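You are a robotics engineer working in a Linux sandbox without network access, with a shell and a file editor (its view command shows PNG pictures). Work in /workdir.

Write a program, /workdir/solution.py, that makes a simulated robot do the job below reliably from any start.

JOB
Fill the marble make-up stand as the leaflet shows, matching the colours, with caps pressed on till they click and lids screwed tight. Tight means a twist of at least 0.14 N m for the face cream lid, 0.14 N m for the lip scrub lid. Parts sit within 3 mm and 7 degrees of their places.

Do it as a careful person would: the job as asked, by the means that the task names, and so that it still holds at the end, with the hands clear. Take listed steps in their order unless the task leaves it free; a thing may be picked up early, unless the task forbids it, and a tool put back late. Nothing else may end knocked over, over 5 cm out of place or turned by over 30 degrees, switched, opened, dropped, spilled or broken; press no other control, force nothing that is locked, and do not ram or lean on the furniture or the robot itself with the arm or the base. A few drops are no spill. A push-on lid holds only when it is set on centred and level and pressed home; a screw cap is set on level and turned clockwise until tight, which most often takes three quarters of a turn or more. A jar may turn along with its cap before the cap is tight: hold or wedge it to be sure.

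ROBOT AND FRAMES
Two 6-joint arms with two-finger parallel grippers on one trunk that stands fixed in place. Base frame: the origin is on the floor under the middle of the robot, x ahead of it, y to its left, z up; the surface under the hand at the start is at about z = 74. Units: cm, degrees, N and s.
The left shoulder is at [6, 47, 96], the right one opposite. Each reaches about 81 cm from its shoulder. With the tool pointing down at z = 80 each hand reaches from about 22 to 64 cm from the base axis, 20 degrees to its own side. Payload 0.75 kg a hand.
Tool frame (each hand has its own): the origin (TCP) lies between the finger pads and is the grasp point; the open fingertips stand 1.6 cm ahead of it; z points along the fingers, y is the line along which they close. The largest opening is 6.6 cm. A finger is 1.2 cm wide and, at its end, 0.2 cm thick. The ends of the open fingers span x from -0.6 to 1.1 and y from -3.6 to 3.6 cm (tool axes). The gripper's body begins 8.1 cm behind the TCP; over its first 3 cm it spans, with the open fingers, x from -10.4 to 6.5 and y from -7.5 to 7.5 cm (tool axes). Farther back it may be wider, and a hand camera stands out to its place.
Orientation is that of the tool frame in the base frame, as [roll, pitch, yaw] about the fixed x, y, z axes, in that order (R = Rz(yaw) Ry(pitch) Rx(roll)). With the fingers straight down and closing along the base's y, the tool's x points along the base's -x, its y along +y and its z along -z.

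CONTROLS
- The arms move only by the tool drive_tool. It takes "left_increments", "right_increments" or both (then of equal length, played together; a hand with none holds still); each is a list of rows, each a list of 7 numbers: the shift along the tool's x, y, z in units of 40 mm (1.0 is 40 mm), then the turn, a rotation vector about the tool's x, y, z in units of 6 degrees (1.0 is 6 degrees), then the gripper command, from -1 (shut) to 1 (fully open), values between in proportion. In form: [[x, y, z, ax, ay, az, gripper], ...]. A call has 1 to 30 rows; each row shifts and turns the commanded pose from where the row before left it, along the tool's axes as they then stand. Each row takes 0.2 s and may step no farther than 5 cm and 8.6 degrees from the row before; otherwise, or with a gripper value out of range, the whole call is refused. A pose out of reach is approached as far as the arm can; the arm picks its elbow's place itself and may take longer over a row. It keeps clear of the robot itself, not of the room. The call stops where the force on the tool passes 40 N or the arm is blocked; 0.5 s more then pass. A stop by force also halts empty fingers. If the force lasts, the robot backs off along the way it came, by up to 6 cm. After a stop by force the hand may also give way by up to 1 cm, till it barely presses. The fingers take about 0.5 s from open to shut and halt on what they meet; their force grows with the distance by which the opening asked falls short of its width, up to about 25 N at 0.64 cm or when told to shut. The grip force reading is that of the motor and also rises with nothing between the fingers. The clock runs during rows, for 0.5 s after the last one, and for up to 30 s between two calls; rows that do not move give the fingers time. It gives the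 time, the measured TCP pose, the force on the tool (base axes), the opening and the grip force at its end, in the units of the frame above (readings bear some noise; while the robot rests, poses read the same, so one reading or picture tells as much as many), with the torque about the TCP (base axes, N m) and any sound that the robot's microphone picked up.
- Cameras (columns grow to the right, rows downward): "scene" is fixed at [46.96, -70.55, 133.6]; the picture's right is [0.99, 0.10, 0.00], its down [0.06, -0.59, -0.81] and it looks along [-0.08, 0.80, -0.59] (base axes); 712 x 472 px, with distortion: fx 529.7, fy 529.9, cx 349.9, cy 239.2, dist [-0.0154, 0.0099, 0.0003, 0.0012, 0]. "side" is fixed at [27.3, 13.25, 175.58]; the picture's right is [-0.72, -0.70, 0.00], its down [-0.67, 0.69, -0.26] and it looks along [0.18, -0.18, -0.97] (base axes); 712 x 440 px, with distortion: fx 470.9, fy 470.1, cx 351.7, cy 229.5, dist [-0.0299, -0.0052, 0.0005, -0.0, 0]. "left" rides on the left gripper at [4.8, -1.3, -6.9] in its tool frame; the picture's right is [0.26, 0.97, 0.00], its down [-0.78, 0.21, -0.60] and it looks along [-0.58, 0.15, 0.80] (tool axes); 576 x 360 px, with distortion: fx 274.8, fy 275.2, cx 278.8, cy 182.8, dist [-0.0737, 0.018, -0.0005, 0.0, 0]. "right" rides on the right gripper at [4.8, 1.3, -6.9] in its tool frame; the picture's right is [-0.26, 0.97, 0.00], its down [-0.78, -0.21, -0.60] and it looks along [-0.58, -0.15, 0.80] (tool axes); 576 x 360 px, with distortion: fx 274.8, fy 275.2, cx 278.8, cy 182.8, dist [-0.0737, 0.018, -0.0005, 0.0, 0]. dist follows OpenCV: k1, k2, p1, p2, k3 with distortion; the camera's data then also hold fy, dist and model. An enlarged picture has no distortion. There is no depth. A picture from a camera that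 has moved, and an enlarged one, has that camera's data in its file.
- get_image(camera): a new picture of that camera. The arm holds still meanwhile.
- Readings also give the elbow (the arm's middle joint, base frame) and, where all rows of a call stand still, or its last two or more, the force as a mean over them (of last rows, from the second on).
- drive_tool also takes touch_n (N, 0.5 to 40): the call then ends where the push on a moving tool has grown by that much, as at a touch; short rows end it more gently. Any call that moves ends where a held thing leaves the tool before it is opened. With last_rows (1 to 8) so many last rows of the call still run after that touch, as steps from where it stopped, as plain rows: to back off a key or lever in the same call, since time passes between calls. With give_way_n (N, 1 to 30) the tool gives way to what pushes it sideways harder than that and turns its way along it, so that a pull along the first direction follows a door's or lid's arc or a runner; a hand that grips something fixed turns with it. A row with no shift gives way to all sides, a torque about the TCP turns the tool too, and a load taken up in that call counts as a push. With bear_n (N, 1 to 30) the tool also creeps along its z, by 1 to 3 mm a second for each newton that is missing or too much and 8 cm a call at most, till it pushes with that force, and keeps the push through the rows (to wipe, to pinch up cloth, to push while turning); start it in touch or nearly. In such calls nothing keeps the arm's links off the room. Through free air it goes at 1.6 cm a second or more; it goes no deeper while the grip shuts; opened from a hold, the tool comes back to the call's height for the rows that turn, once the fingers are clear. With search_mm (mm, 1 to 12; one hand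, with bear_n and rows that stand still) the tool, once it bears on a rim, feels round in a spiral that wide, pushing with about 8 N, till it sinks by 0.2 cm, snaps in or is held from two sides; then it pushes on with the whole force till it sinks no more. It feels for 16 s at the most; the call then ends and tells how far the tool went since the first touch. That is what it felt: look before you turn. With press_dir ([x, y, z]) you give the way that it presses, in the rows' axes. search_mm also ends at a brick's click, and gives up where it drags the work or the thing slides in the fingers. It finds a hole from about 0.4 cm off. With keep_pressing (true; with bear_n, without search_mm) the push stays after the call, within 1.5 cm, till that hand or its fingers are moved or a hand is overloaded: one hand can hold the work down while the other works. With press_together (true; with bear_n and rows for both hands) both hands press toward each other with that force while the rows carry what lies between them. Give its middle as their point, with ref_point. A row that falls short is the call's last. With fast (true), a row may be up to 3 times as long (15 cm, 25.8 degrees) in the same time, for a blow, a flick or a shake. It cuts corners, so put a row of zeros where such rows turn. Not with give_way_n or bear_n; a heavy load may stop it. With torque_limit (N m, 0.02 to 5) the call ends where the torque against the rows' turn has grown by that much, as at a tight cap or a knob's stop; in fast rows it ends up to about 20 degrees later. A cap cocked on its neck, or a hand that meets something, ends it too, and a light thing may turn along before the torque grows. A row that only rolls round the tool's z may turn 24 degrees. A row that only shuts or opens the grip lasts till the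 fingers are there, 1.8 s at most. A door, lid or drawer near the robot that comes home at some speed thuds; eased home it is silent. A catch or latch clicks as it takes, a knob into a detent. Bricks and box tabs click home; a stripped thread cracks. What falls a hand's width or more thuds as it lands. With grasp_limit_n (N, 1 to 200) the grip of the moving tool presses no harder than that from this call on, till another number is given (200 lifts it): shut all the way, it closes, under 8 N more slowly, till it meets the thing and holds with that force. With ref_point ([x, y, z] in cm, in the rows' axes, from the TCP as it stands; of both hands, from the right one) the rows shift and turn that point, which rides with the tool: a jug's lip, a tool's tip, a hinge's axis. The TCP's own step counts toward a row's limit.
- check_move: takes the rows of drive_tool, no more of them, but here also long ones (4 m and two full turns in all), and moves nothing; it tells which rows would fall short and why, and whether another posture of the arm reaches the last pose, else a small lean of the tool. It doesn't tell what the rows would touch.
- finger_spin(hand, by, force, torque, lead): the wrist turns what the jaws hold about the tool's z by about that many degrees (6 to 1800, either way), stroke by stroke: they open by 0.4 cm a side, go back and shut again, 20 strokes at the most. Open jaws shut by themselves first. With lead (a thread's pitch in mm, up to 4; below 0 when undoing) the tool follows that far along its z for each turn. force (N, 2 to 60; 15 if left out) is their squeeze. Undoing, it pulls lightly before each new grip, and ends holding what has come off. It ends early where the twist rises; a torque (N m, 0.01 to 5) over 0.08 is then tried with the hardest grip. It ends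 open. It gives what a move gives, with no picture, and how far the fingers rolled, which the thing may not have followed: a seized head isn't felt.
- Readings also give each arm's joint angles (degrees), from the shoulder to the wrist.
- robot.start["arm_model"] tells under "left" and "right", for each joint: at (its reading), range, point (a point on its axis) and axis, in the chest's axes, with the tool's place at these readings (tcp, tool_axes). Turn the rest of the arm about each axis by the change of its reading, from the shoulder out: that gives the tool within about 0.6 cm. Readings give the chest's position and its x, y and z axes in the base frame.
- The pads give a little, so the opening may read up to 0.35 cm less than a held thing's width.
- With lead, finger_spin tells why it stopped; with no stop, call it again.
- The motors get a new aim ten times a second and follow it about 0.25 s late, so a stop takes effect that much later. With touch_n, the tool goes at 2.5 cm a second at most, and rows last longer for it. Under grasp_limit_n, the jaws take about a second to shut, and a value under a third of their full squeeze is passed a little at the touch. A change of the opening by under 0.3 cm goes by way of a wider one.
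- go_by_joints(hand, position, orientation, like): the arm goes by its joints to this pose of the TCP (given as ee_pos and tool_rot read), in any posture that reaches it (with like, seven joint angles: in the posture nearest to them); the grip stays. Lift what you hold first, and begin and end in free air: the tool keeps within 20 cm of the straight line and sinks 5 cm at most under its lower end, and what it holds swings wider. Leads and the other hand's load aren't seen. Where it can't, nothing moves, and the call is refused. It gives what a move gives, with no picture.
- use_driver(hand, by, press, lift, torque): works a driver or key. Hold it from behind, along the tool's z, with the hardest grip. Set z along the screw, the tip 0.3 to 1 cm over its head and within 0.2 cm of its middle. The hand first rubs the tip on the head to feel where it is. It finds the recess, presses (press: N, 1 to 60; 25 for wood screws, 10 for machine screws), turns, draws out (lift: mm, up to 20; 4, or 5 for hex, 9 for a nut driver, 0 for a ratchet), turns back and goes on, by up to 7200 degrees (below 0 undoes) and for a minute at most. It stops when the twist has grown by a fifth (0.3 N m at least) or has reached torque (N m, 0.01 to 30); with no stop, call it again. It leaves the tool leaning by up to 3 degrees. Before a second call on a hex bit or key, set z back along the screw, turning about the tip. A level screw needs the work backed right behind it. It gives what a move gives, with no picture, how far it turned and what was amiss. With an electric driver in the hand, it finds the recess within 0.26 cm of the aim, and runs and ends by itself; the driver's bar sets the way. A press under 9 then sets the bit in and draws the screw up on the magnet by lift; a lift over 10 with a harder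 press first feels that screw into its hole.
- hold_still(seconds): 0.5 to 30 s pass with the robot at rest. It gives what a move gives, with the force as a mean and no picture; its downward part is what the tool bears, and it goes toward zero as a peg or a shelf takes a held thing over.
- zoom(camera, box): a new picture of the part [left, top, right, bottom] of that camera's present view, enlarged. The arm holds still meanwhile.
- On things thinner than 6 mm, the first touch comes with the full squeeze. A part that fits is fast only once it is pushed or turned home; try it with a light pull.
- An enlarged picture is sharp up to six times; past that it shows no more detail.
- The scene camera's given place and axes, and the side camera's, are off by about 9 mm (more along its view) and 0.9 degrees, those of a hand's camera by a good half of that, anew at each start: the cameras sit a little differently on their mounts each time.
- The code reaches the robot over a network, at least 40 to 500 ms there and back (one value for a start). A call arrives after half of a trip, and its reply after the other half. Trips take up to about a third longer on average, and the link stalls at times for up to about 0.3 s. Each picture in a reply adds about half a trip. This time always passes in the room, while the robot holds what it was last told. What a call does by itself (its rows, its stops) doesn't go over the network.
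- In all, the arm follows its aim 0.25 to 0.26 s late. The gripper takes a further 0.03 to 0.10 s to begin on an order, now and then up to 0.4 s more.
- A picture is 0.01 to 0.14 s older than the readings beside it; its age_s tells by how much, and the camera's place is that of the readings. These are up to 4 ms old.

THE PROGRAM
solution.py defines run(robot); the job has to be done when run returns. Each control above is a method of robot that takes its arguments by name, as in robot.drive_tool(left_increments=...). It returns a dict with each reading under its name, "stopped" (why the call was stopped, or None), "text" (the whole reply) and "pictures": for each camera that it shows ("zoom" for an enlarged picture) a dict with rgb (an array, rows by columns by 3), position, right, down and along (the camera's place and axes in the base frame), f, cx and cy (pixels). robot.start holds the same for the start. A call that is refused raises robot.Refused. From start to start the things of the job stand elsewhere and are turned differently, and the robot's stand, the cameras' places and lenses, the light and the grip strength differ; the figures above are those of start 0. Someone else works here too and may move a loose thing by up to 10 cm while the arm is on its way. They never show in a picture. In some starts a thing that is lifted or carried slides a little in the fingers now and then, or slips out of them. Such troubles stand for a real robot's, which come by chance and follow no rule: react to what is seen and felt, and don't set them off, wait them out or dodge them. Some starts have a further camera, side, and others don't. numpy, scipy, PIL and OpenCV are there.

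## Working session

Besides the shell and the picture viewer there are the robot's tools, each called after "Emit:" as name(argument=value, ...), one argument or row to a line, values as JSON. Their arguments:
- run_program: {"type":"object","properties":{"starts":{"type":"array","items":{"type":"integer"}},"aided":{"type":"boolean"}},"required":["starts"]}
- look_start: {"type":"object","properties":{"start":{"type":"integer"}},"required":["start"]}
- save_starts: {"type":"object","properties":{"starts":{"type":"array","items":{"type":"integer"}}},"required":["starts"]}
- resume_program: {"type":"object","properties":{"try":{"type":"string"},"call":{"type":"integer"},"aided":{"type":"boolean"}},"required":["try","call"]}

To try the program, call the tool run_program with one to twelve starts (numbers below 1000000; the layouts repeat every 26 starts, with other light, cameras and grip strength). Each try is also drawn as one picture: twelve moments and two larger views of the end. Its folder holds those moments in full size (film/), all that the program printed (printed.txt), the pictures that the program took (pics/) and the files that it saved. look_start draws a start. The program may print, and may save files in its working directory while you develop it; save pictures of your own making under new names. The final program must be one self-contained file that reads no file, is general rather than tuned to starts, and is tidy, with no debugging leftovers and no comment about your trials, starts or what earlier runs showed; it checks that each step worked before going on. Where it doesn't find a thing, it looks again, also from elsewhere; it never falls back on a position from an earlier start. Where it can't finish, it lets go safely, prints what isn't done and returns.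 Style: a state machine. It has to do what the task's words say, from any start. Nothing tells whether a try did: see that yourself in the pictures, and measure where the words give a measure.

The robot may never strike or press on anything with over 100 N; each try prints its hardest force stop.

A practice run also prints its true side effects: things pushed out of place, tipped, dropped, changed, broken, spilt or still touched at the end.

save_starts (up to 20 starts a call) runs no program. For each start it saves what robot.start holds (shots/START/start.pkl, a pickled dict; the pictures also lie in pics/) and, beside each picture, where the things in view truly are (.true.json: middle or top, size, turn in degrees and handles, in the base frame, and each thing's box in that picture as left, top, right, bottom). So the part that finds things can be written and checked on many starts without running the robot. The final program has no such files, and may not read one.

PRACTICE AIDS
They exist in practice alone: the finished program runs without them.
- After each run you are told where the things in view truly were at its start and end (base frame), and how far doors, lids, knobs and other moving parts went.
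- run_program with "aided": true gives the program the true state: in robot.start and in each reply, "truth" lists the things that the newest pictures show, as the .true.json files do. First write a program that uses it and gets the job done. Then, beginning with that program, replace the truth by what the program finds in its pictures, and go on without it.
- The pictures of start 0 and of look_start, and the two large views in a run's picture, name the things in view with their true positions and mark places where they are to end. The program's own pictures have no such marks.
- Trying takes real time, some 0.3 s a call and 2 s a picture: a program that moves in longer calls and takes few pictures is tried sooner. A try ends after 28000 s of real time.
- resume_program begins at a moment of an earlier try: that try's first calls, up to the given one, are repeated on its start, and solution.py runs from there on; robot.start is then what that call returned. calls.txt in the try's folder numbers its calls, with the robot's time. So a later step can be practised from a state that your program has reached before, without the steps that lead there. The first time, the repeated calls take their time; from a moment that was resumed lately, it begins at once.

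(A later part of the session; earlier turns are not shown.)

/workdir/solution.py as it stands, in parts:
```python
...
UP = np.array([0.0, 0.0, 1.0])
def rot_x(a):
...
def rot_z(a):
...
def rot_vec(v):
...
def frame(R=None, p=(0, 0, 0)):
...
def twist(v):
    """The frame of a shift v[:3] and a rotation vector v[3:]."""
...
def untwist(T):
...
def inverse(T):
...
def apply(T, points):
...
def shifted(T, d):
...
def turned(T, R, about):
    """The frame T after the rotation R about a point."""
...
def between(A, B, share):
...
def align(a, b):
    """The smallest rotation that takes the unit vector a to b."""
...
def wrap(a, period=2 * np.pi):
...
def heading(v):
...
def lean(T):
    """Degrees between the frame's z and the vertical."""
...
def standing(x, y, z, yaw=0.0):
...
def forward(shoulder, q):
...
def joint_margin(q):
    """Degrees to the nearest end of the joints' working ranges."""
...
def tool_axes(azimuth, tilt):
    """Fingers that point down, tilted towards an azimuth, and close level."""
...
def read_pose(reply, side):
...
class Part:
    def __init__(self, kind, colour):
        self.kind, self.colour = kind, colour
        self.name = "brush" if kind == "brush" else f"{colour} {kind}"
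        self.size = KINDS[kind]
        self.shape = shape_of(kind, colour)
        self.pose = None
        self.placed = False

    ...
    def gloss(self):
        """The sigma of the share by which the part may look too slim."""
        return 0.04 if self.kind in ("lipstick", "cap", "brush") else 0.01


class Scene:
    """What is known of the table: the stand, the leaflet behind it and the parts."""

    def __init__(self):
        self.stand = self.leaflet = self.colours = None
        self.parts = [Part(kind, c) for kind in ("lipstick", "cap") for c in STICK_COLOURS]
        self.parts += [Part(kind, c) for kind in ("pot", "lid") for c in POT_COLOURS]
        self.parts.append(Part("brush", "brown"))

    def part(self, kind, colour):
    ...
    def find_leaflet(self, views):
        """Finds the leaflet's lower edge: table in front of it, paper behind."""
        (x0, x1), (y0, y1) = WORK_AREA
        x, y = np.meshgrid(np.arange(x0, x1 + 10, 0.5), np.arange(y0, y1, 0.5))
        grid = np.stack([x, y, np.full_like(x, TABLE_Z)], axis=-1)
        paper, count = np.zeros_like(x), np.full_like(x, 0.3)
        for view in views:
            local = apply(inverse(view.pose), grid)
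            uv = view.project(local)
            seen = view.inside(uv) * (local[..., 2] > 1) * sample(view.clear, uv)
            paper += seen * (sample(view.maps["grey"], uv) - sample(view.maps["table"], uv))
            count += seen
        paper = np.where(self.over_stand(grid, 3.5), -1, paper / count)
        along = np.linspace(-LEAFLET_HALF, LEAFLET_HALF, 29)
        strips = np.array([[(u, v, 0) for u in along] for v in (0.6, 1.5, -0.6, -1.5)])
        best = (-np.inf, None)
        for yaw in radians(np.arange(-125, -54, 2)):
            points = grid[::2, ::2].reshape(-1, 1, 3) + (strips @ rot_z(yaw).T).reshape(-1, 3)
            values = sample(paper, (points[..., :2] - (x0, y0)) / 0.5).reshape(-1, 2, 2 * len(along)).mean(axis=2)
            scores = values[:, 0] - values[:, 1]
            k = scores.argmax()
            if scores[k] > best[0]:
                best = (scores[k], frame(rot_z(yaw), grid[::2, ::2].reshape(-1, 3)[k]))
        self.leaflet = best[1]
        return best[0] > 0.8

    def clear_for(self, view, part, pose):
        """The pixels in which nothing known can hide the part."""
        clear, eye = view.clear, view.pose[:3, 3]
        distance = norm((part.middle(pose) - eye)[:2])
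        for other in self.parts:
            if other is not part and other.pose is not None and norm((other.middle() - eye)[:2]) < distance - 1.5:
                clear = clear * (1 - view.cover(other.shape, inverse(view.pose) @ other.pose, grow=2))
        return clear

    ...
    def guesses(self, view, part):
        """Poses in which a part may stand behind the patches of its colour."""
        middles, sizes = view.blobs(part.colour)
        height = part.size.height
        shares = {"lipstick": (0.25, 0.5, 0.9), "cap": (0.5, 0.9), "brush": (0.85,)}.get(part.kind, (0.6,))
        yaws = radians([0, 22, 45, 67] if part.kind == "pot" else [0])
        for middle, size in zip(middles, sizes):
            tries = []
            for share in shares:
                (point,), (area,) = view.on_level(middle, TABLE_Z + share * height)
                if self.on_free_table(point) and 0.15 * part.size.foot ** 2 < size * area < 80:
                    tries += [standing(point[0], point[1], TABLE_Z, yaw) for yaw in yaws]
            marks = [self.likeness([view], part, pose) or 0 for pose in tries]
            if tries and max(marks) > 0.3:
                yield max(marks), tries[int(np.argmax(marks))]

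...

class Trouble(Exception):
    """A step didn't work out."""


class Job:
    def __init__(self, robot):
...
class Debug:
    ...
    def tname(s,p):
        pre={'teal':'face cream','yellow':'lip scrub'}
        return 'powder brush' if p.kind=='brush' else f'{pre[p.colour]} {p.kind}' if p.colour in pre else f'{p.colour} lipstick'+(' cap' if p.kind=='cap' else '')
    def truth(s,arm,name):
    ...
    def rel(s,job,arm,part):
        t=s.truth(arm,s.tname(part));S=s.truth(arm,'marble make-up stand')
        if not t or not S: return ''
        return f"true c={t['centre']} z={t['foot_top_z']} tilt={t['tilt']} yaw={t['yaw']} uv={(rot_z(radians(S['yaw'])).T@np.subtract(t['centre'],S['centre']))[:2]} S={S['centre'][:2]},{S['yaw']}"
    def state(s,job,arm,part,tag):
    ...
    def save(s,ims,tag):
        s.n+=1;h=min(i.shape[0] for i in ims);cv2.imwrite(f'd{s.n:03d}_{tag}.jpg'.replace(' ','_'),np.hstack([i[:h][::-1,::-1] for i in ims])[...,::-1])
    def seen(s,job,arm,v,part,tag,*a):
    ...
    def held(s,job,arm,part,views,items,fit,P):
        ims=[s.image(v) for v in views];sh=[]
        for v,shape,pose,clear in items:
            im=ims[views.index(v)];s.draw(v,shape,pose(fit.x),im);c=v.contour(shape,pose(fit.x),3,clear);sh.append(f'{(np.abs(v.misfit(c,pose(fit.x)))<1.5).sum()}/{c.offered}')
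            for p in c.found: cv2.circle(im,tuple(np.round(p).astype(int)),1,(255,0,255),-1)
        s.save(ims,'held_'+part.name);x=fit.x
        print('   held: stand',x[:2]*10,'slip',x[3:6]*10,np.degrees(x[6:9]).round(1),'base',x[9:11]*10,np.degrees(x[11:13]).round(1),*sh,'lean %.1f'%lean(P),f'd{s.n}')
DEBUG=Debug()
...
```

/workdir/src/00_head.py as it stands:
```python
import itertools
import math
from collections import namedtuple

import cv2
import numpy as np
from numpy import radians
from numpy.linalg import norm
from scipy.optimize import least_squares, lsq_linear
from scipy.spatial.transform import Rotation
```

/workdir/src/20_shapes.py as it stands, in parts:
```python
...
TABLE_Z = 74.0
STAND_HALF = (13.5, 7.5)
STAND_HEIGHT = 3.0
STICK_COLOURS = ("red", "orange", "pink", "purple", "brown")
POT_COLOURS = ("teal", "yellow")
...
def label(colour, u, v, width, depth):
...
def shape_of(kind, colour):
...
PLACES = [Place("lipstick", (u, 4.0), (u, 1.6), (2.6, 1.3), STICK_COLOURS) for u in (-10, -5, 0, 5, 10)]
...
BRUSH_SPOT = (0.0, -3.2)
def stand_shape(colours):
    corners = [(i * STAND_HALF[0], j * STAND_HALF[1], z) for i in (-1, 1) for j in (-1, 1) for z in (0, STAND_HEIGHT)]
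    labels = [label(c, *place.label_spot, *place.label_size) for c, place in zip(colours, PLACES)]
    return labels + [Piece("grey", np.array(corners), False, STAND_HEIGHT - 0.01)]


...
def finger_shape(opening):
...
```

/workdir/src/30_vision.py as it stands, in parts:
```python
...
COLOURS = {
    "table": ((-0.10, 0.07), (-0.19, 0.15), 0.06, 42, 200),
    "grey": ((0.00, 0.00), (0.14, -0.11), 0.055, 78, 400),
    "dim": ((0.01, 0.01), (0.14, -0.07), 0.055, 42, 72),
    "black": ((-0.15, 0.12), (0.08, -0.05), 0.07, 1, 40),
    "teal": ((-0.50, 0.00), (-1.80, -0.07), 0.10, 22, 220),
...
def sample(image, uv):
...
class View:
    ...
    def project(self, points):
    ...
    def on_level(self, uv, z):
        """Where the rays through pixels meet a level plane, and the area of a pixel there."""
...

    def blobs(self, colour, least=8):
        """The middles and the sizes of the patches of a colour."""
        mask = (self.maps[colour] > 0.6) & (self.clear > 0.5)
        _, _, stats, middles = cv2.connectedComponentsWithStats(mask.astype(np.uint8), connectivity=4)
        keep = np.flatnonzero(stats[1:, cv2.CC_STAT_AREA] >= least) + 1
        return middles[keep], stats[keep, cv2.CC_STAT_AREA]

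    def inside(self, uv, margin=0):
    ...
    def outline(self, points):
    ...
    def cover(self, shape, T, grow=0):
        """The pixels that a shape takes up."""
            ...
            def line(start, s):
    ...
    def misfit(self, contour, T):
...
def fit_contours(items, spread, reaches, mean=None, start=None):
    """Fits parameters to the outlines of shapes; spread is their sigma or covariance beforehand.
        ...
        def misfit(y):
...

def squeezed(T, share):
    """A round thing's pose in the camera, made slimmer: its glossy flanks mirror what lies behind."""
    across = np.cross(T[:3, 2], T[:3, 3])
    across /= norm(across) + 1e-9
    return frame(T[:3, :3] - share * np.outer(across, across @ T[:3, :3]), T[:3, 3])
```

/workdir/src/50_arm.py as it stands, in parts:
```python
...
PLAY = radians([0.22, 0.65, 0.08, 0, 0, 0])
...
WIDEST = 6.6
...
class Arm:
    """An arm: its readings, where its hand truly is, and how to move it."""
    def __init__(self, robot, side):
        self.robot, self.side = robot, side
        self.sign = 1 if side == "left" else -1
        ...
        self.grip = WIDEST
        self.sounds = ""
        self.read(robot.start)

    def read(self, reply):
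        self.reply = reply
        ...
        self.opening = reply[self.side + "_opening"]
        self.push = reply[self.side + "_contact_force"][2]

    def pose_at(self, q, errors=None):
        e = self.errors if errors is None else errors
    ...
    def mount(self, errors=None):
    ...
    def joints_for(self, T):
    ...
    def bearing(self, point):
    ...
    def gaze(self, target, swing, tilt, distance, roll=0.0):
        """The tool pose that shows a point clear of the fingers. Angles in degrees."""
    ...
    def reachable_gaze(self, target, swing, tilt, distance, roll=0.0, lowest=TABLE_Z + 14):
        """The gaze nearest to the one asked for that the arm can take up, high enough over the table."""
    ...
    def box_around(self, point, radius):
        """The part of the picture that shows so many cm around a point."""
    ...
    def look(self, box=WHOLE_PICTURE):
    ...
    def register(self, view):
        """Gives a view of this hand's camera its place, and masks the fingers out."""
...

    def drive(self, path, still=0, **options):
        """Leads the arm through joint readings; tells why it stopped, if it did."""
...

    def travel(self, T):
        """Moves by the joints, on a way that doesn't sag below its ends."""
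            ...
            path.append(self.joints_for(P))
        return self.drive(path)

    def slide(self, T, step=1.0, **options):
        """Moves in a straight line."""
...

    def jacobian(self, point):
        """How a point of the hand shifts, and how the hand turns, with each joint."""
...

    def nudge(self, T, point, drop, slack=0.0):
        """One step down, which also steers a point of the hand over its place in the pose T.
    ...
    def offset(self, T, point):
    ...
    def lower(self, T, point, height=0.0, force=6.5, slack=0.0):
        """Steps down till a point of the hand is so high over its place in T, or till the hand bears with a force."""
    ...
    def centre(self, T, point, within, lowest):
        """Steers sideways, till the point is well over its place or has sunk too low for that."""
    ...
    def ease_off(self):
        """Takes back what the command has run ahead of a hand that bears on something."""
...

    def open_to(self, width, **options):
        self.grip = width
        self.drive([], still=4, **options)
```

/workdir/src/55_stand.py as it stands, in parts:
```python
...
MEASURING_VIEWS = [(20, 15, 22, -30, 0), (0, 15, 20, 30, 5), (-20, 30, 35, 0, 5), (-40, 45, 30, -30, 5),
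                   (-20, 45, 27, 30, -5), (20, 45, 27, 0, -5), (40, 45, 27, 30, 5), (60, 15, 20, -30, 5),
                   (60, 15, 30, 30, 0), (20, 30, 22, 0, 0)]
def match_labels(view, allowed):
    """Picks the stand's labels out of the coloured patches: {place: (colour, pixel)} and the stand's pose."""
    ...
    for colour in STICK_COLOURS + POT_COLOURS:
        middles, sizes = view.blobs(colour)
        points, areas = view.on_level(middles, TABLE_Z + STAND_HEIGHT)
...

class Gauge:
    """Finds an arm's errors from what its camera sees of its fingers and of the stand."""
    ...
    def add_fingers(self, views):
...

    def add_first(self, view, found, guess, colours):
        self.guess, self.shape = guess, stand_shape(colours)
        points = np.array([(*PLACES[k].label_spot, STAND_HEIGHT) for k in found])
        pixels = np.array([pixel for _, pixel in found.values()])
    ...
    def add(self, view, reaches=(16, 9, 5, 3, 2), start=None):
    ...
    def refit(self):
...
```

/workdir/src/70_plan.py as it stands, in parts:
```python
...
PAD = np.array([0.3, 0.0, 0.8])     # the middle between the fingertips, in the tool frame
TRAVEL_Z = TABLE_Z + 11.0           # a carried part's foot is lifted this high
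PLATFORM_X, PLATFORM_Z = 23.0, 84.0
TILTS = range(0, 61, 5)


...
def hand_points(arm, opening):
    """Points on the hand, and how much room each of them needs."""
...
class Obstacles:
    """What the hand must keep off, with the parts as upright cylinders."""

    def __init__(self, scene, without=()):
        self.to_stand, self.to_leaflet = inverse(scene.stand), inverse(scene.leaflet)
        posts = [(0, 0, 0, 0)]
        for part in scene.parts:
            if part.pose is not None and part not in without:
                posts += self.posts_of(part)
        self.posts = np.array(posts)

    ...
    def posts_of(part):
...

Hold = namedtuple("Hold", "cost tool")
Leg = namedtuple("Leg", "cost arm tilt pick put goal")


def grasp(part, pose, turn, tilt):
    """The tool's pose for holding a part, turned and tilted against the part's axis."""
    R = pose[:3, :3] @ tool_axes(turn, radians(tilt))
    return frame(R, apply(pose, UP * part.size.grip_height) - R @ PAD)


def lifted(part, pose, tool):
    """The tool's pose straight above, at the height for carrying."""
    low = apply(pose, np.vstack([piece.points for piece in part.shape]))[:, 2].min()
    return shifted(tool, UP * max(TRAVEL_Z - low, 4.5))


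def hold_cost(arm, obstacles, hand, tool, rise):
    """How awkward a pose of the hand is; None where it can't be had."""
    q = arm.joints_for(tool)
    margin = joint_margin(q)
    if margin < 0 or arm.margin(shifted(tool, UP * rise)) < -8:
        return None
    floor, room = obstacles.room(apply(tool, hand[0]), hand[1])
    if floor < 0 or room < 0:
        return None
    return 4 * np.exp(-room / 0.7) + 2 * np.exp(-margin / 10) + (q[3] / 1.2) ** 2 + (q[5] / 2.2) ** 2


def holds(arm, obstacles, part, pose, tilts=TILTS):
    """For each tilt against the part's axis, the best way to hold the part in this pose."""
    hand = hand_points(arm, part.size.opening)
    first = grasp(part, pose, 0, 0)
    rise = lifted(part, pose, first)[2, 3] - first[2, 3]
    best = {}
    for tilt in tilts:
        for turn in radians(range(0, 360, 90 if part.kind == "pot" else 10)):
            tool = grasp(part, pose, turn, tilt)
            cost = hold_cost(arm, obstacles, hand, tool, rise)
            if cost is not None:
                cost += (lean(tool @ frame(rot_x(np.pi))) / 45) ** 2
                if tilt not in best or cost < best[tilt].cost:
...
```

Emit:
run_program(
  starts=[1],
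  aided=true,
)

```text
start 1: the program ran to its end; ended at 781 s after 465 calls; force stops 0; side effects: none; picture: runs/014_start1/film.png
truly, at the start (base frame, cm): marble make-up stand middle [53.4, 6.4, 75.5], turned -96.0 degrees; red lipstick middle [50.3, 24.2, 77.2], turned -84.0 degrees; orange lipstick middle [36.5, 36.0, 77.2], turned -80.0 degrees; pink lipstick middle [46.5, 26.6, 77.2], turned -94.0 degrees; purple lipstick middle [55.5, 27.8, 77.2], turned -111.0 degrees; brown lipstick middle [36.0, 30.4, 77.2], turned -90.0 degrees; face cream pot middle [59.5, -18.3, 75.8], turned -85.0 degrees; lip scrub pot middle [61.2, 27.6, 75.8], turned -71.0 degrees; powder brush middle [65.3, -16.4, 78.1], turned -78.0 degrees; red lipstick cap middle [54.7, -22.4, 75.9], turned -97.0 degrees; orange lipstick cap middle [41.4, -15.6, 75.9], turned -62.0 degrees; pink lipstick cap middle [36.4, -17.2, 75.9], turned -85.0 degrees; purple lipstick cap middle [42.1, -22.3, 75.9], turned -70.0 degrees; brown lipstick cap middle [48.4, -15.7, 75.9], turned -84.0 degrees; face cream lid middle [61.6, 40.0, 74.7], turned -87.0 degrees; lip scrub lid middle [57.8, -30.6, 74.7], turned -89.0 degrees
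truly, at the end (base frame, cm): marble make-up stand middle [53.4, 6.4, 75.5], turned -96.0 degrees; red lipstick middle [50.3, 24.2, 77.2], turned -84.0 degrees; orange lipstick middle [36.5, 36.0, 77.2], turned -80.0 degrees; pink lipstick middle [46.5, 26.6, 77.2], turned -94.0 degrees; purple lipstick middle [55.5, 27.8, 77.2], turned -111.0 degrees; brown lipstick middle [36.0, 30.4, 77.2], turned -90.0 degrees; face cream pot middle [59.5, -18.3, 75.8], turned -85.0 degrees; lip scrub pot middle [49.5, -0.7, 77.6], turned 174.0 degrees; powder brush middle [65.3, -16.4, 78.1], turned -78.0 degrees; red lipstick cap middle [54.7, -22.4, 75.9], turned -97.0 degrees; orange lipstick cap middle [41.4, -15.6, 75.9], turned -62.0 degrees; pink lipstick cap middle [36.4, -17.2, 75.9], turned -85.0 degrees; purple lipstick cap middle [42.1, -22.3, 75.9], turned -70.0 degrees; brown lipstick cap middle [48.4, -15.7, 75.9], turned -84.0 degrees; face cream lid middle [61.6, 40.0, 74.7], turned -87.0 degrees; lip scrub lid middle [49.5, -0.7, 79.4], turned 174.0 degrees
```

```bash
cd /workdir && grep -v '^ *$' runs/014_start1/printed.txt | grep -v -e lifted -e hover -e shut -e after -e pushed -e close -e settled| sed 's/  */ /g' | cut -c1-140 | tail -n +10 | head -90
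```

```text
 away t 284.4 op 5.61 gf 0.0 F [-0.9, -0.3, -6.0] true c=[34.3, 2.5, 75.8] z=[74.0, 77.7] tilt=0 yaw=180.0 uv=[ 5.88 -18.59] S=[53.4, 6.4],-
yellow pot right 20 True [49.82 -0.5 75.8 ]
 held: stand [0.18 0.19] slip [1.48 0.19 0.88] [0.2 0.3 0.2] base [0. 0.] [0. 0.] 177/189 233/233 126/176 109/120 lean 0.2 d6
 gate True [-0.35 -0.31 11.69] lean 0.1 F [1.3, 2.0, 0.2] M [-0.11, 0.06, 0.05] op 4.1 [49.4, -0.7, 78.9] [77.0, 80.8] 0 174.0 
 down [ 0.53 0.14 11.68] lean 0.1 F [-0.4, -0.3, 0.9] M [-0.05, 0.11, 0.07] op 4.1 [49.4, -0.6, 78.9] [77.0, 80.8] 0 174.0 
 down [ 1.17 -0.2 10.04] lean 0.2 F [-0.1, -0.9, 1.4] M [-0.06, 0.18, -0.08] op 4.1 [49.5, -0.6, 78.8] [76.9, 80.6] 0 174.0 
 down [1.07 0.34 9.32] lean 0.3 F [-6.4, -7.8, 3.7] M [0.14, 0.0, -0.08] op 4.1 [49.5, -0.6, 78.7] [76.8, 80.6] 1 174.0 
 down [1.5 0.01 9.1 ] lean 0.5 F [-0.5, -1.8, 6.7] M [-0.14, 0.16, 0.02] op 4.1 [49.5, -0.6, 78.7] [76.8, 80.5] 1 174.0 
 down [ 2.2 -0.08 9.09] lean 0.5 F [-10.2, -11.3, 9.2] M [-0.27, 0.1, 0.02] op 4.1 [49.6, -0.7, 78.6] [76.8, 80.5] 1 174.0 
 eased [ 2.02 -0.02 9.4 ] lean 0.5 F [-4.9, -4.1, -1.3] M [-0.01, -0.12, -0.13] op 4.1 [49.6, -0.7, 78.7] [76.8, 80.5] 1 174.0 
 open [3.62 0.89 9.73] lean 0.9 F [10.7, 8.7, -2.4] M [-0.01, 0.21, -0.05] op 5.62 [49.4, -0.7, 77.6] [75.8, 79.5] 0 174.0 
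 away t 358.8 op 5.62 gf 0.1 F [-0.8, -1.3, -4.8] true c=[49.4, -0.7, 77.6] z=[75.8, 79.5] tilt=0 yaw=174.0 uv=[ 7.48 -3.24] S=[53.4, 6.4],-
yellow lid right 20 True [49.83 -0.52 78.7 ]
yellow lid right 15 True [49.83 -0.52 78.7 ]
 held: stand [ 0.17 -0.3 ] slip [ 2.02 -0.34 -0.29] [-0.8 0.7 -0.1] base [0.01 0.94] [ 0.8 -0.2] 175/176 172/172 66/79 70/102 48/51 82/163 l
 gate True [-0.47 -0.41 10.7 ] lean 0.8 F [3.1, 2.5, 2.9] M [-0.06, 0.06, 0.04] op 3.75 [49.4, -0.7, 80.6] [79.8, 81.4] 2 -95.0 
 down [-1.01 -1.6 6.24] lean 0.8 F [-11.7, -14.5, 2.9] M [0.03, -0.01, 0.11] op 3.75 [49.3, -0.8, 80.1] [79.3, 81.0] 2 -96.0 
 down [0.42 0.61 5.67] lean 0.8 F [1.9, 1.5, 3.9] M [-0.21, 0.13, -0.05] op 3.75 [49.5, -0.6, 80.1] [79.3, 80.9] 2 -96.0 
 down [0.69 0.6 3.26] lean 0.9 F [1.5, 1.2, 3.7] M [-0.15, 0.08, -0.09] op 3.75 [49.5, -0.6, 79.9] [79.0, 80.7] 2 -96.0 
 down [0.7 0.59 2.76] lean 0.9 F [3.7, 3.0, 6.9] M [-0.13, 0.4, -0.12] op 3.75 [49.5, -0.6, 79.8] [79.0, 80.6] 2 -95.0 
 down [1.04 0.7 2.75] lean 1.0 F [1.4, -0.2, 9.2] M [-0.19, 0.44, -0.09] op 3.75 [49.5, -0.6, 79.8] [79.0, 80.6] 2 -95.0 
 s 0 tw 0.02 M [0.17, 0.07, 0.07] F [-10.9, -13.5, 4.3] [0.71 0.31 2.66] az 125 -105.0 [79.0, 80.7] 173.0 -96.0 
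 s 0 tw 0.10 M [0.15, 0.09, 0.15] F [-13.4, -16.5, 4.5] [1.01 0.68 2.6 ] az 115 -114.0 [79.0, 80.6] 173.0 -96.0 
 s 0 tw 0.08 M [0.17, 0.02, 0.13] F [-11.4, -15.8, 3.3] [1.12 0.82 2.46] az 105 -124.0 [79.0, 80.6] 174.0 -96.0 
 s 1 tw 0.08 M [-0.1, 0.21, 0.12] F [14.6, 14.9, -2.9] [ 0.37 -0.48 1.56] az 155 -133.0 [78.9, 80.6] 174.0 -96.0 
 s 1 tw 0.05 M [0.0, 0.1, 0.07] F [12.5, 12.8, -2.4] [-0.12 -0.66 1.64] az 145 -143.0 [79.0, 80.7] 173.0 -96.0 
 s 1 tw 0.09 M [0.06, 0.05, 0.12] F [-1.9, -2.2, 1.7] [-0.27 -0.63 1.42] az 135 -153.0 [79.0, 80.6] 173.0 -96.0 
 s 1 tw 0.10 M [0.21, -0.09, 0.15] F [-10.3, -14.1, 0.4] [-1.08 -0.55 1.49] az 125 -163.0 [78.9, 80.7] 174.0 -96.0 
 s 1 tw 0.11 M [0.12, -0.06, 0.14] F [-13.1, -16.8, 1.2] [-0.76 -0.53 1.47] az 115 -173.0 [78.9, 80.6] 174.0 -96.0 
 s 1 tw 0.11 M [0.18, 0.0, 0.17] F [-8.2, -11.3, 1.3] [-0.91 -0.27 1.48] az 105 177.0 [78.9, 80.6] 174.0 -96.0 
 s 2 tw 0.08 M [-0.09, 0.12, 0.1] F [15.6, 15.6, -4.5] [ 1.51 -0.47 1.57] az 155 167.0 [78.9, 80.4] 172.0 -96.0 
 s 2 tw 0.12 M [0.15, -0.08, 0.14] F [2.5, 2.3, -3.9] [ 1.13 -0.47 1.24] az 145 157.0 [78.9, 80.4] 173.0 -96.0 
 s 2 tw 0.08 M [0.13, -0.07, 0.1] F [-11.8, -15.4, -0.1] [ 0.87 -0.84 2.29] az 135 147.0 [79.0, 80.5] 174.0 -96.0 
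 s 2 tw 0.08 M [0.14, -0.08, 0.11] F [-5.5, -7.6, 0.6] [ 0.62 -1.01 2.07] az 125 137.0 [79.0, 80.5] 174.0 -96.0 
 s 2 tw 0.12 M [0.13, -0.05, 0.15] F [-5.6, -9.4, 0.4] [ 0.44 -0.95 2.2 ] az 115 127.0 [79.0, 80.5] 174.0 -96.0 
 s 2 tw 0.11 M [0.2, -0.1, 0.17] F [-12.3, -15.3, 0.7] [ 0.32 -0.96 1.97] az 105 117.0 [79.0, 80.5] 174.0 -96.0 
 s 3 tw 0.12 M [-0.03, 0.1, 0.15] F [16.5, 16.0, -3.9] [ 0.56 -1.23 -0.96] az 154 108.0 [78.9, 80.4] 173.0 -96.0 
 s 3 tw 0.07 M [0.0, 0.07, 0.09] F [17.1, 18.2, -5.4] [ 0.24 -1.22 -0.28] az 145 98.0 [78.9, 80.4] 174.0 -96.0 
 s 3 tw 0.07 M [0.21, -0.08, 0.1] F [-9.5, -12.8, 0.0] [ 0.04 -1.12 1.45] az 135 88.0 [79.1, 80.6] 174.0 -96.0 
 s 3 tw 0.09 M [0.24, -0.11, 0.14] F [-10.0, -14.0, -0.4] [-0.28 -1.32 1.65] az 125 78.0 [79.1, 80.7] 174.0 -96.0 
 s 3 tw 0.05 M [0.24, -0.13, 0.11] F [-11.2, -14.1, -1.3] [-0.54 -1.26 2.02] az 114 68.0 [79.1, 80.7] 174.0 -96.0 
 s 3 tw 0.09 M [0.16, -0.08, 0.14] F [-11.6, -16.7, -0.5] [-0.48 -0.9 1.81] az 104 58.0 [79.1, 80.7] 174.0 -96.0 
 s 4 tw 0.09 M [0.01, 0.18, 0.14] F [15.4, 16.4, -3.6] [0.82 1.28 2.69] az 155 49.0 [78.8, 80.5] 173.0 -96.0 
 s 4 tw 0.06 M [-0.04, 0.14, 0.09] F [15.6, 17.0, -3.0] [1.3 1.14 2.51] az 145 39.0 [78.8, 80.5] 173.0 -96.0 
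 s 4 tw 0.09 M [0.15, -0.07, 0.11] F [-10.5, -11.8, 0.1] [0.68 0.4 2.4 ] az 134 29.0 [78.8, 80.5] 174.0 -96.0 
 s 4 tw 0.07 M [0.26, -0.1, 0.13] F [-11.3, -14.8, 0.9] [0.75 0.57 2.59] az 125 19.0 [78.8, 80.5] 174.0 -96.0 
 s 4 tw 0.07 M [0.16, -0.05, 0.11] F [-12.3, -15.7, 0.7] [0.77 0.25 2.72] az 115 9.0 [78.8, 80.5] 174.0 -96.0 
 s 4 tw 0.09 M [-0.04, 0.14, 0.09] F [1.5, 1.5, 1.6] [1.29 0.38 2.88] az 105 -1.0 [78.8, 80.5] 174.0 -96.0 
 s 5 tw 0.07 M [-0.14, 0.19, 0.1] F [15.2, 16.3, -2.6] [ 1.24 -0.52 1.28] az 155 -11.0 [78.8, 80.3] 172.0 -96.0 
 s 5 tw 0.08 M [-0.09, 0.1, 0.09] F [15.7, 16.9, -4.1] [ 0.88 -0.67 1.33] az 145 -21.0 [78.8, 80.3] 172.0 -96.0 
 s 5 tw 0.09 M [0.17, -0.07, 0.12] F [-4.6, -7.2, 1.0] [ 0.34 -1.19 1.22] az 135 -31.0 [78.8, 80.3] 174.0 -96.0 
 s 5 tw 0.10 M [0.24, -0.09, 0.15] F [-10.7, -14.7, 0.2] [ 0.02 -1.04 1.64] az 125 -41.0 [78.8, 80.3] 174.0 -96.0 
 s 5 tw 0.05 M [0.2, -0.04, 0.1] F [-11.8, -15.3, 1.9] [ 0.11 -1.05 1.56] az 115 -51.0 [78.8, 80.3] 174.0 -96.0 
 s 5 tw 0.07 M [-0.03, 0.11, 0.07] F [0.1, -1.1, 1.0] [ 0.28 -0.42 1.69] az 105 -61.0 [78.8, 80.3] 173.0 -96.0 
 s 6 tw 0.08 M [0.12, -0.16, 0.06] F [1.6, 0.4, -4.9] [-0.37 -0.7 0.89] az 154 -71.0 [78.7, 80.4] 173.0 -96.0 
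 s 6 tw 0.10 M [0.13, -0.06, 0.11] F [6.4, 4.9, -5.4] [-0.35 -0.35 0.79] az 145 -81.0 [78.7, 80.4] 173.0 -96.0 
 s 6 tw 0.13 M [0.27, -0.12, 0.17] F [-10.6, -14.3, 0.3] [-0.45 -0.57 1.81] az 134 -91.0 [78.8, 80.5] 174.0 -96.0 
 s 6 tw 0.12 M [0.16, -0.08, 0.15] F [-10.5, -15.3, 1.0] [-0.67 -0.53 1.85] az 124 -101.0 [78.8, 80.5] 174.0 -96.0 
 s 6 tw 0.07 M [0.18, -0.06, 0.12] F [-10.7, -17.3, 0.6] [-0.46 -0.2 1.57] az 115 -111.0 [78.8, 80.5] 174.0 -96.0 
 s 6 tw 0.11 M [0.16, -0.04, 0.16] F [-11.5, -15.7, 0.0] [-0.52 -0.16 1.51] az 104 -121.0 [78.8, 80.5] 174.0 -96.0 
 s 7 tw 0.08 M [-0.12, 0.14, 0.1] F [11.8, 11.1, -2.6] [ 1.13 -0.31 3.22] az 154 -130.0 [78.7, 80.2] 172.0 -96.0 
 s 7 tw 0.14 M [-0.04, 0.01, 0.14] F [9.4, 8.8, -2.9] [ 1.37 -0.15 3.25] az 145 -140.0 [78.7, 80.2] 173.0 -96.0 
 s 7 tw 0.08 M [0.19, -0.03, 0.12] F [-11.7, -14.6, 0.1] [ 0.94 -0.39 3.13] az 135 -150.0 [78.7, 80.2] 173.0 -96.0 
 s 7 tw 0.12 M [0.16, -0.05, 0.16] F [-8.8, -12.5, 0.5] [ 1.07 -0.21 3.39] az 125 -160.0 [78.7, 80.2] 172.0 -96.0 
 s 7 tw 0.19 M [0.2, -0.05, 0.25] F [-11.1, -15.3, 0.3] [ 0.98 -0.21 3.4 ] az 115 -170.0 [78.7, 80.2] 172.0 -96.0 
 s 7 tw 0.29 M [0.18, -0.03, 0.35] F [-12.1, -16.9, 0.9] [ 0.85 -0.34 3.27] az 105 -180.0 [78.7, 80.2] 172.0 -96.0 
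 s 8 tw 0.68 M [0.0, 0.32, 0.78] F [16.1, 15.5, -3.2] [ 0.43 -0.6 -0.38] az 155 172.0 [78.6, 80.2] 172.0 -96.0 
 s 8 tw 0.62 M [-0.02, 0.09, 0.66] F [12.3, 11.5, -3.6] [ 0.42 -0.98 -0.28] az 145 173.0 [78.6, 80.2] 172.0 -96.0 
 s 8 tw 0.38 M [0.05, 0.06, 0.42] F [-7.8, -10.7, 2.0] [-1.03 -1.96 -0.36] az 135 173.0 [78.6, 80.2] 172.0 -96.0 
 s 8 tw 0.93 M [-0.01, 0.11, 0.98] F [-8.9, -13.6, 2.6] [-1.47 -1.85 -0.28] az 126 172.0 [78.6, 80.2] 172.0 -96.0 
 s 8 tw 0.68 M [0.1, 0.0, 0.73] F [-12.1, -16.9, 1.2] [-1.25 -1.2 -0.35] az 116 173.0 [78.6, 80.2] 172.0 -96.0 
 s 8 tw 0.39 M [0.1, 0.01, 0.43] F [-12.1, -17.6, 1.0] [-1.11 -0.54 -0.21] az 105 173.0 [78.6, 80.2] 172.0 -96.0 
 s 9 tw 0.89 M [-0.04, 0.14, 0.96] F [14.3, 12.4, -5.7] [ 0.19 -0.8 -0.61] az 156 172.0 [78.6, 80.3] 172.0 -96.0 
 s 9 tw 0.57 M [-0.14, 0.23, 0.62] F [11.7, 11.5, -3.7] [-0.63 -1.66 -0.79] az 146 173.0 [78.6, 80.3] 172.0 -96.0 
 s 9 tw 0.36 M [0.12, 0.01, 0.4] F [-9.9, -13.7, 0.3] [-1.23 -1.96 -0.49] az 135 173.0 [78.6, 80.3] 172.0 -96.0 
 s 9 tw 0.91 M [0.08, 0.1, 0.98] F [-7.9, -13.0, 0.9] [-1.76 -1.89 -0.57] az 126 172.0 [78.6, 80.3] 172.0 -96.0 
 s 9 tw 0.62 M [0.06, 0.04, 0.66] F [-11.8, -18.6, 1.8] [-1.97 -1.38 -0.61] az 116 173.0 [78.6, 80.3] 172.0 -96.0 
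 s 9 tw 0.38 M [0.08, 0.01, 0.42] F [-11.9, -18.6, -0.2] [-1.53 -0.53 -0.53] az 105 173.0 [78.6, 80.3] 172.0 -96.0 
 s 10 tw 0.70 M [-0.08, 0.21, 0.77] F [17.1, 16.0, -2.7] [0.71 0.3 2.02] az 156 172.0 [78.6, 80.2] 172.0 -96.0 
 s 10 tw 0.71 M [0.03, 0.13, 0.78] F [16.8, 16.4, -4.4] [1.66 1.48 2.11] az 146 173.0 [78.6, 80.3] 172.0 -96.0 
 s 10 tw 0.35 M [0.24, -0.06, 0.41] F [0.9, -1.4, 0.4] [2.44 1.01 2.59] az 135 173.0 [78.6, 80.3] 172.0 -96.0 
 s 10 tw 0.67 M [0.03, 0.03, 0.71] F [-10.0, -14.8, 1.6] [ 0.26 -1.04 3.07] az 126 173.0 [78.6, 80.4] 172.0 -96.0 
 s 10 tw 0.76 M [0.16, -0.09, 0.83] F [-6.1, -11.5, -0.1] [ 1.65 -0.31 3.06] az 116 173.0 [78.6, 80.4] 172.0 -96.0 
 s 10 tw 0.37 M [0.26, -0.07, 0.46] F [-10.5, -14.8, -1.1] [ 2.82 -0.77 4.28] az 105 173.0 [78.6, 80.6] 173.0 -96.0 
 s 11 tw 0.74 M [-0.08, 0.27, 0.83] F [17.0, 14.5, -1.8] [ 0.76 0.1 -0.18] az 156 172.0 [78.6, 80.2] 172.0 -96.0 
 s 11 tw 0.53 M [0.2, -0.09, 0.57] F [6.0, 4.7, -6.2] [1.1 0.59 0.23] az 145 173.0 [78.6, 80.3] 172.0 -96.0 
 s 11 tw 0.31 M [-0.14, 0.2, 0.33] F [0.4, -0.4, 2.9] [-0.03 -0.65 -0.1 ] az 135 173.0 [78.6, 80.2] 172.0 -96.0 
 s 11 tw 0.89 M [0.16, 0.04, 0.97] F [-8.7, -14.1, 1.6] [-0.92 -1.1 -0.37] az 126 172.0 [78.6, 80.2] 172.0 -96.0 
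 s 11 tw 0.58 M [-0.21, 0.21, 0.57] F [1.1, -1.4, 2.7] [-1.03 -0.8 -0.37] az 115 173.0 [78.6, 80.2] 172.0 -96.0 
 s 11 tw 0.39 M [0.19, 0.08, 0.46] F [-12.2, -16.7, 1.4] [-1.54 -0.71 -0.47] az 105 173.0 [78.6, 80.2] 172.0 -96.0 
```

```bash
cd /workdir && cat > an33.py <<'E'
from dev import *
for run in sys.argv[1:]:
    log,start=pickle.load(open(run+'/calls.pkl','rb'));last={};prev=None
    for i,(n,k,r) in enumerate(log):
        for t in r.get('truth') or []:
            c=np.array(t['centre']);o=last.get(t['name'])
            if o is not None and norm(c-o[0])>.8:
                d=[[round(float(norm(np.array(x[s+'_ee_pos'])-o[0])),1) for s in('left','right')] for x in (log[o[1]][2],r)]
                if min(d[0])>5 : print(run,i,o[1],r['time_s'],t['name'],o[0],'->',c,t['tilt'],'dist before/after',d)
            last[t['name']]=(c,i)
E
python3 an33.py runs/010_start1 runs/013_start1 runs/014_start1
```

```text
runs/010_start1 219 218 506.8 lip scrub pot [34.3  2.8 75.8] -> [39.5  5.9 75.8] 0 dist before/after [[49.6, 11.0], [49.6, 4.9]]
runs/010_start1 256 255 561.4 marble make-up stand [53.4  6.4 75.5] -> [52.3  5.2 75.5] 0 dist before/after [[24.1, 8.3], [24.1, 9.9]]
runs/010_start1 256 255 561.4 red lipstick [57.5 16.4 79.4] -> [56.5 15.  79.4] 22 dist before/after [[28.2, 18.8], [28.2, 20.3]]
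runs/010_start1 256 255 561.4 red lipstick cap [60.4 15.1 78.9] -> [59.4 13.9 78.9] 0 dist before/after [[30.2, 19.2], [30.2, 20.7]]
runs/014_start1 129 128 373.7 lip scrub lid [ 57.8 -30.6  74.7] -> [ 52.7 -29.7  74.8] 0 dist before/after [[84.6, 12.4], [84.6, 4.3]]
runs/014_start1 130 129 376.4 lip scrub lid [ 52.7 -29.7  74.8] -> [ 50.3 -29.3  74.7] 0 dist before/after [[82.3, 6.5], [82.3, 12.4]]
```

```bash
cd /workdir && python3 - <<'E'
s=open('src/00_head.py').read()
s=s.replace("from collections import namedtuple\n","from collections import namedtuple\nfrom enum import Enum, auto\n")
s+='''

class Trouble(Exception):
    """A step didn't work out."""
'''
open('src/00_head.py','w').write(s)

s=open('src/20_shapes.py').read()
s=s.replace("for c, place in zip(colours, PLACES)]","for c, place in zip(colours, PLACES) if c]")
open('src/20_shapes.py','w').write(s)

s=open('src/50_arm.py').read()
a=s.index('    def drive(');b=s.index('    def travel(')
s=s[:a]+'''    def drive(self, path, still=0):
        """Leads the arm through joint readings, with each command ahead by the joints' play."""
        before, T = self.q, forward(self.shoulder, self.q + self.lag)
        grip = float(np.clip(2 * self.grip / WIDEST - 1, -1, 1))
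        rows = []
        for q in path:
            self.lag = np.where(np.abs(q - before) > 1e-4, np.sign(q - before) * PLAY, self.lag)
            before, aim = q, forward(self.shoulder, q + self.lag)
            whole = untwist(inverse(T) @ aim)
            for left in range(int(max(norm(whole[:3]) / 4.5, norm(whole[3:]) / radians(8))) + 1, 0, -1):
                step = untwist(inverse(T) @ aim) / left
                rows.append([*map(float, step[:3] / 4), *map(float, np.degrees(step[3:]) / 6), grip])
                T = T @ twist(step)
        rows += [[0.0] * 6 + [grip]] * still
        for i in range(0, len(rows), 30):
            reply = self.robot.drive_tool(**{self.side + "_increments": rows[i:i + 30]})
            self.read(reply)
            self.heard += str(reply.get("heard", ""))
            if reply["stopped"]:
                self.lag, self.strain = np.zeros(6), np.zeros(6)
                raise Trouble(reply["stopped"])

'''+s[b:]
s=s.replace('self.sounds = ""','self.heard = ""')
s=s.replace("        return self.drive(path)\n","        self.drive(path)\n")
a=s.index('    def slide(');b=s.index('    def jacobian(')
s=s[:a]+'''    def slide(self, T):
        """Moves in a straight line."""
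        start = self.pose
        move = untwist(inverse(start) @ T)
        count = int(max(norm(move[:3]), np.degrees(norm(move[3:])) / 4)) + 1
        self.drive([self.joints_for(between(start, T, (i + 1) / count)) for i in range(count)])

    def swing(self, centre, degrees):
        """Turns the hand about the vertical through a point."""
        start, count = self.pose, int(abs(degrees) / 4) + 1
        angles = np.linspace(0, radians(degrees), count + 1)[1:]
        self.drive([self.joints_for(turned(start, rot_z(a), centre)) for a in angles], still=1)

'''+s[b:]
s=s.replace("""    def open_to(self, width, **options):
        self.grip = width
        self.drive([], still=4, **options)""","""    def open_to(self, width):
        self.grip = width
        self.drive([], still=5)

    def holds_something(self):
        return self.grip == 0 and self.opening > 0.5""")
s=s.replace("""        self.push = reply[self.side + "_contact_force"][2]
""","""        self.push = reply[self.side + "_contact_force"][2]
        self.roll_torque = -read_pose(reply, self.side)[:3, 2] @ reply[self.side + "_torque"]
""")
open('src/50_arm.py','w').write(s)

s=open('src/55_stand.py').read()
s=s.replace('''class Gauge:''','''def read_labels(views, stand):
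    """The colour of each place's label."""
    votes = np.zeros((len(PLACES), len(COLOURS)))
    names = list(COLOURS)
    for view in views:
        points = apply(inverse(view.pose) @ stand, [(*place.label_spot, STAND_HEIGHT) for place in PLACES])
        uv = view.project(points)
        seen = view.inside(uv) * sample(view.clear, uv)
        votes += seen[:, None] * np.array([sample(view.maps[name], uv) for name in names]).T
    orders = (a + b for a in itertools.permutations(STICK_COLOURS) for b in itertools.permutations(POT_COLOURS))
    return max(orders, key=lambda order: sum(votes[k, names.index(colour)] for k, colour in enumerate(order)))


class Gauge:''')
s=s.replace('''    def add_first(self, view, found, guess, colours):
        self.guess, self.shape = guess, stand_shape(colours)
''','''    def add_first(self, view, colours):
        """Finds the stand by its labels; their colours may be known or not."""
        found, self.guess = match_labels(view, [[c] for c in colours] if colours else [p.colours for p in PLACES])
        if len(found) < 5:
            return False
        self.shape = stand_shape(colours or [found[k][0] if k in found else None for k in range(len(PLACES))])
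''')
open('src/55_stand.py','w').write(s)
E
cat > src/60_scene.py <<'E'


# ----------------------------------------------------------------- the scene

# Where the fingers take a part: the height of their pads, its width there, how
# far they open for it, and the degrees between the sides they can come from.
Grip = namedtuple("Grip", "height width opening pitch")
# A kind of part: its height, the radius of its foot and of its widest place,
# the height of its foot in the stand or on its base, how far it goes down from
# the first touch to there, and its grips.
Kind = namedtuple("Kind", "height foot radius seat entry grips")
KINDS = {
    "lipstick": Kind(6.3, 1.0, 1.0, 1.5, 1.5, [Grip(4.3, 1.48, 3.0, 10)]),
    "cap": Kind(3.8, 1.0, 1.0, 3.2, 3.1, [Grip(2.7, 2.0, 3.4, 10)]),
    "pot": Kind(3.7, 2.1, 2.85, 1.8, 1.2, [Grip(2.6, 4.2, 5.6, 90)]),
    "lid": Kind(1.5, 1.95, 1.95, 2.9, 0.8, [Grip(1.15, 3.9, 5.2, 10)]),
    "brush": Kind(8.1, 1.1, 1.65, 1.4, 1.6, [Grip(7.3, 3.3, 4.8, 10)]),
}
BASES = {"cap": "lipstick", "lid": "pot"}
LEAFLET_HALF, LEAFLET_LEAN = 21.0, radians(30)
WORK_AREA = ((22, 85), (-58, 58))
LIKE_ENOUGH = 0.5


class Part:
    def __init__(self, kind, colour):
        self.kind, self.colour = kind, colour
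        self.name = "brush" if kind == "brush" else f"{colour} {kind}"
        self.size = KINDS[kind]
        self.whole = self.shape = shape_of(kind, colour)
        self.pose = self.base = None
        self.placed = False
        self.troubles = self.searches = 0

    def middle(self, pose=None):
        return apply(self.pose if pose is None else pose, UP * self.size.height / 2)

    def seen_in(self, view, pose, slimmer=0.0):
        return squeezed(inverse(view.pose) @ pose, slimmer)

    def gloss(self):
        """The sigma of the share by which the part may look too slim."""
        return 0.04 if self.kind in ("lipstick", "cap", "brush") else 0.01

    def sunk(self, depth):
        """What shows of the part when it stands so deep in a hole."""
        return [piece._replace(points=np.maximum(piece.points, (-9, -9, depth)),
                               edges_above=max(piece.edges_above, depth + 0.01)) for piece in self.whole]


class Scene:
    """What is known of the table: the stand, the leaflet behind it and the parts."""

    def __init__(self):
        self.stand = self.leaflet = self.colours = None
        self.parts = [Part(kind, c) for kind in ("lipstick", "cap") for c in STICK_COLOURS]
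        self.parts += [Part(kind, c) for kind in ("pot", "lid") for c in POT_COLOURS]
        self.parts.append(Part("brush", "brown"))
        for part, other in itertools.permutations(self.parts, 2):
            if (other.kind, other.colour) == (BASES.get(part.kind), part.colour):
                part.base = other

    def goal_of(self, part):
        if part.base:
            return part.base.pose @ standing(0, 0, part.size.seat)
        spot = BRUSH_SPOT if part.kind == "brush" else PLACES[self.colours.index(part.colour)].spot
        return self.stand @ standing(*spot, part.size.seat)

    def known(self, *without):
        return [part for part in self.parts if part.pose is not None and part not in without]

    def note(self, part, pose, placed=False):
        part.pose, part.placed = pose, placed
        part.shape = part.sunk(part.size.entry) if placed and not part.base else part.whole

    def move_stand(self, stand):
        for part in self.parts:
            if part.placed:
                part.pose = stand @ inverse(self.stand) @ part.pose
        self.stand = stand

    def over_stand(self, points, margin=0.0):
        local = apply(inverse(self.stand), points)
        return np.all(np.abs(local[..., :2]) < np.add(STAND_HALF, margin), axis=-1)

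    def on_free_table(self, points):
        (x0, x1), (y0, y1) = WORK_AREA
        x, y = points[..., 0], points[..., 1]
        local = apply(inverse(self.leaflet), points)
        behind = (np.abs(local[..., 0]) < LEAFLET_HALF) & (local[..., 1] > 0)
        return (x > x0) & (x < x1) & (y > y0) & (y < y1) & ~behind & ~self.over_stand(points)

    def find_leaflet(self, views):
        """Finds the leaflet's lower edge: table in front of it, paper behind."""
        (x0, x1), (y0, y1) = WORK_AREA
        x, y = np.meshgrid(np.arange(x0, x1 + 10, 0.5), np.arange(y0, y1, 0.5))
        grid = np.stack([x, y, np.full_like(x, TABLE_Z)], axis=-1)
        paper, count = np.zeros_like(x), np.full_like(x, 0.3)
        for view in views:
            local = apply(inverse(view.pose), grid)
            uv = view.project(local)
            seen = view.inside(uv) * (local[..., 2] > 1) * sample(view.clear, uv)
            paper += seen * (sample(view.maps["grey"], uv) - sample(view.maps["table"], uv))
            count += seen
        paper = np.where(self.over_stand(grid, 3.5), -1, paper / count)
        along = np.linspace(-LEAFLET_HALF, LEAFLET_HALF, 29)
        strips = np.array([[(u, v, 0) for u in along] for v in (0.6, 1.5, -0.6, -1.5)])
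        best = (-np.inf, None)
        for yaw in radians(np.arange(-125, -54, 2)):
            points = grid[::2, ::2].reshape(-1, 1, 3) + (strips @ rot_z(yaw).T).reshape(-1, 3)
            values = sample(paper, (points[..., :2] - (x0, y0)) / 0.5).reshape(-1, 2, 2 * len(along)).mean(axis=2)
            scores = values[:, 0] - values[:, 1]
            k = scores.argmax()
            if scores[k] > best[0]:
                best = (scores[k], frame(rot_z(yaw), grid[::2, ::2].reshape(-1, 3)[k]))
        self.leaflet = best[1]

    def find_stand(self, view):
        """Finds the stand anew, wherever it has been pushed."""
        found, guess = match_labels(view, [[colour] for colour in self.colours])
        if len(found) < 4:
            return False

        def moved(x):
            return guess @ standing(x[0], x[1], 0, x[2])
        item = (view, stand_shape(self.colours), lambda x: inverse(view.pose) @ moved(x), self.bare(view))
        fit = fit_contours([item], [0.5, 0.5, 0.05], (8, 5, 3))
        if fit.share > 0.5:
            self.move_stand(moved(fit.x))
        return fit.share > 0.5

    def bare(self, view, *without):
        """The pixels that show none of the known parts."""
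        clear = view.clear
        for part in self.known(*without):
            clear = clear * (1 - view.cover(part.shape, inverse(view.pose) @ part.pose, grow=4))
        return clear

    def clear_for(self, view, part, pose):
        """The pixels in which nothing known can hide the part."""
        clear, eye = view.clear, view.pose[:3, 3]
        distance = norm((part.middle(pose) - eye)[:2])
        for other in self.known(part):
            if norm((other.middle() - eye)[:2]) < distance - 1.5 or (other.base is part and other.placed):
                clear = clear * (1 - view.cover(other.shape, inverse(view.pose) @ other.pose, grow=2))
        return clear

    def likeness(self, views, part, pose, masks=None):
        """How well the views show a part in a pose; None where they can't tell."""
        masks = masks or [view.clear for view in views]
        marks = np.array([v.likeness(part.shape, part.seen_in(v, pose), mask) for v, mask in zip(views, masks)])
        weights = np.sqrt(marks[:, 1]) * (0.3 + marks[:, 0])
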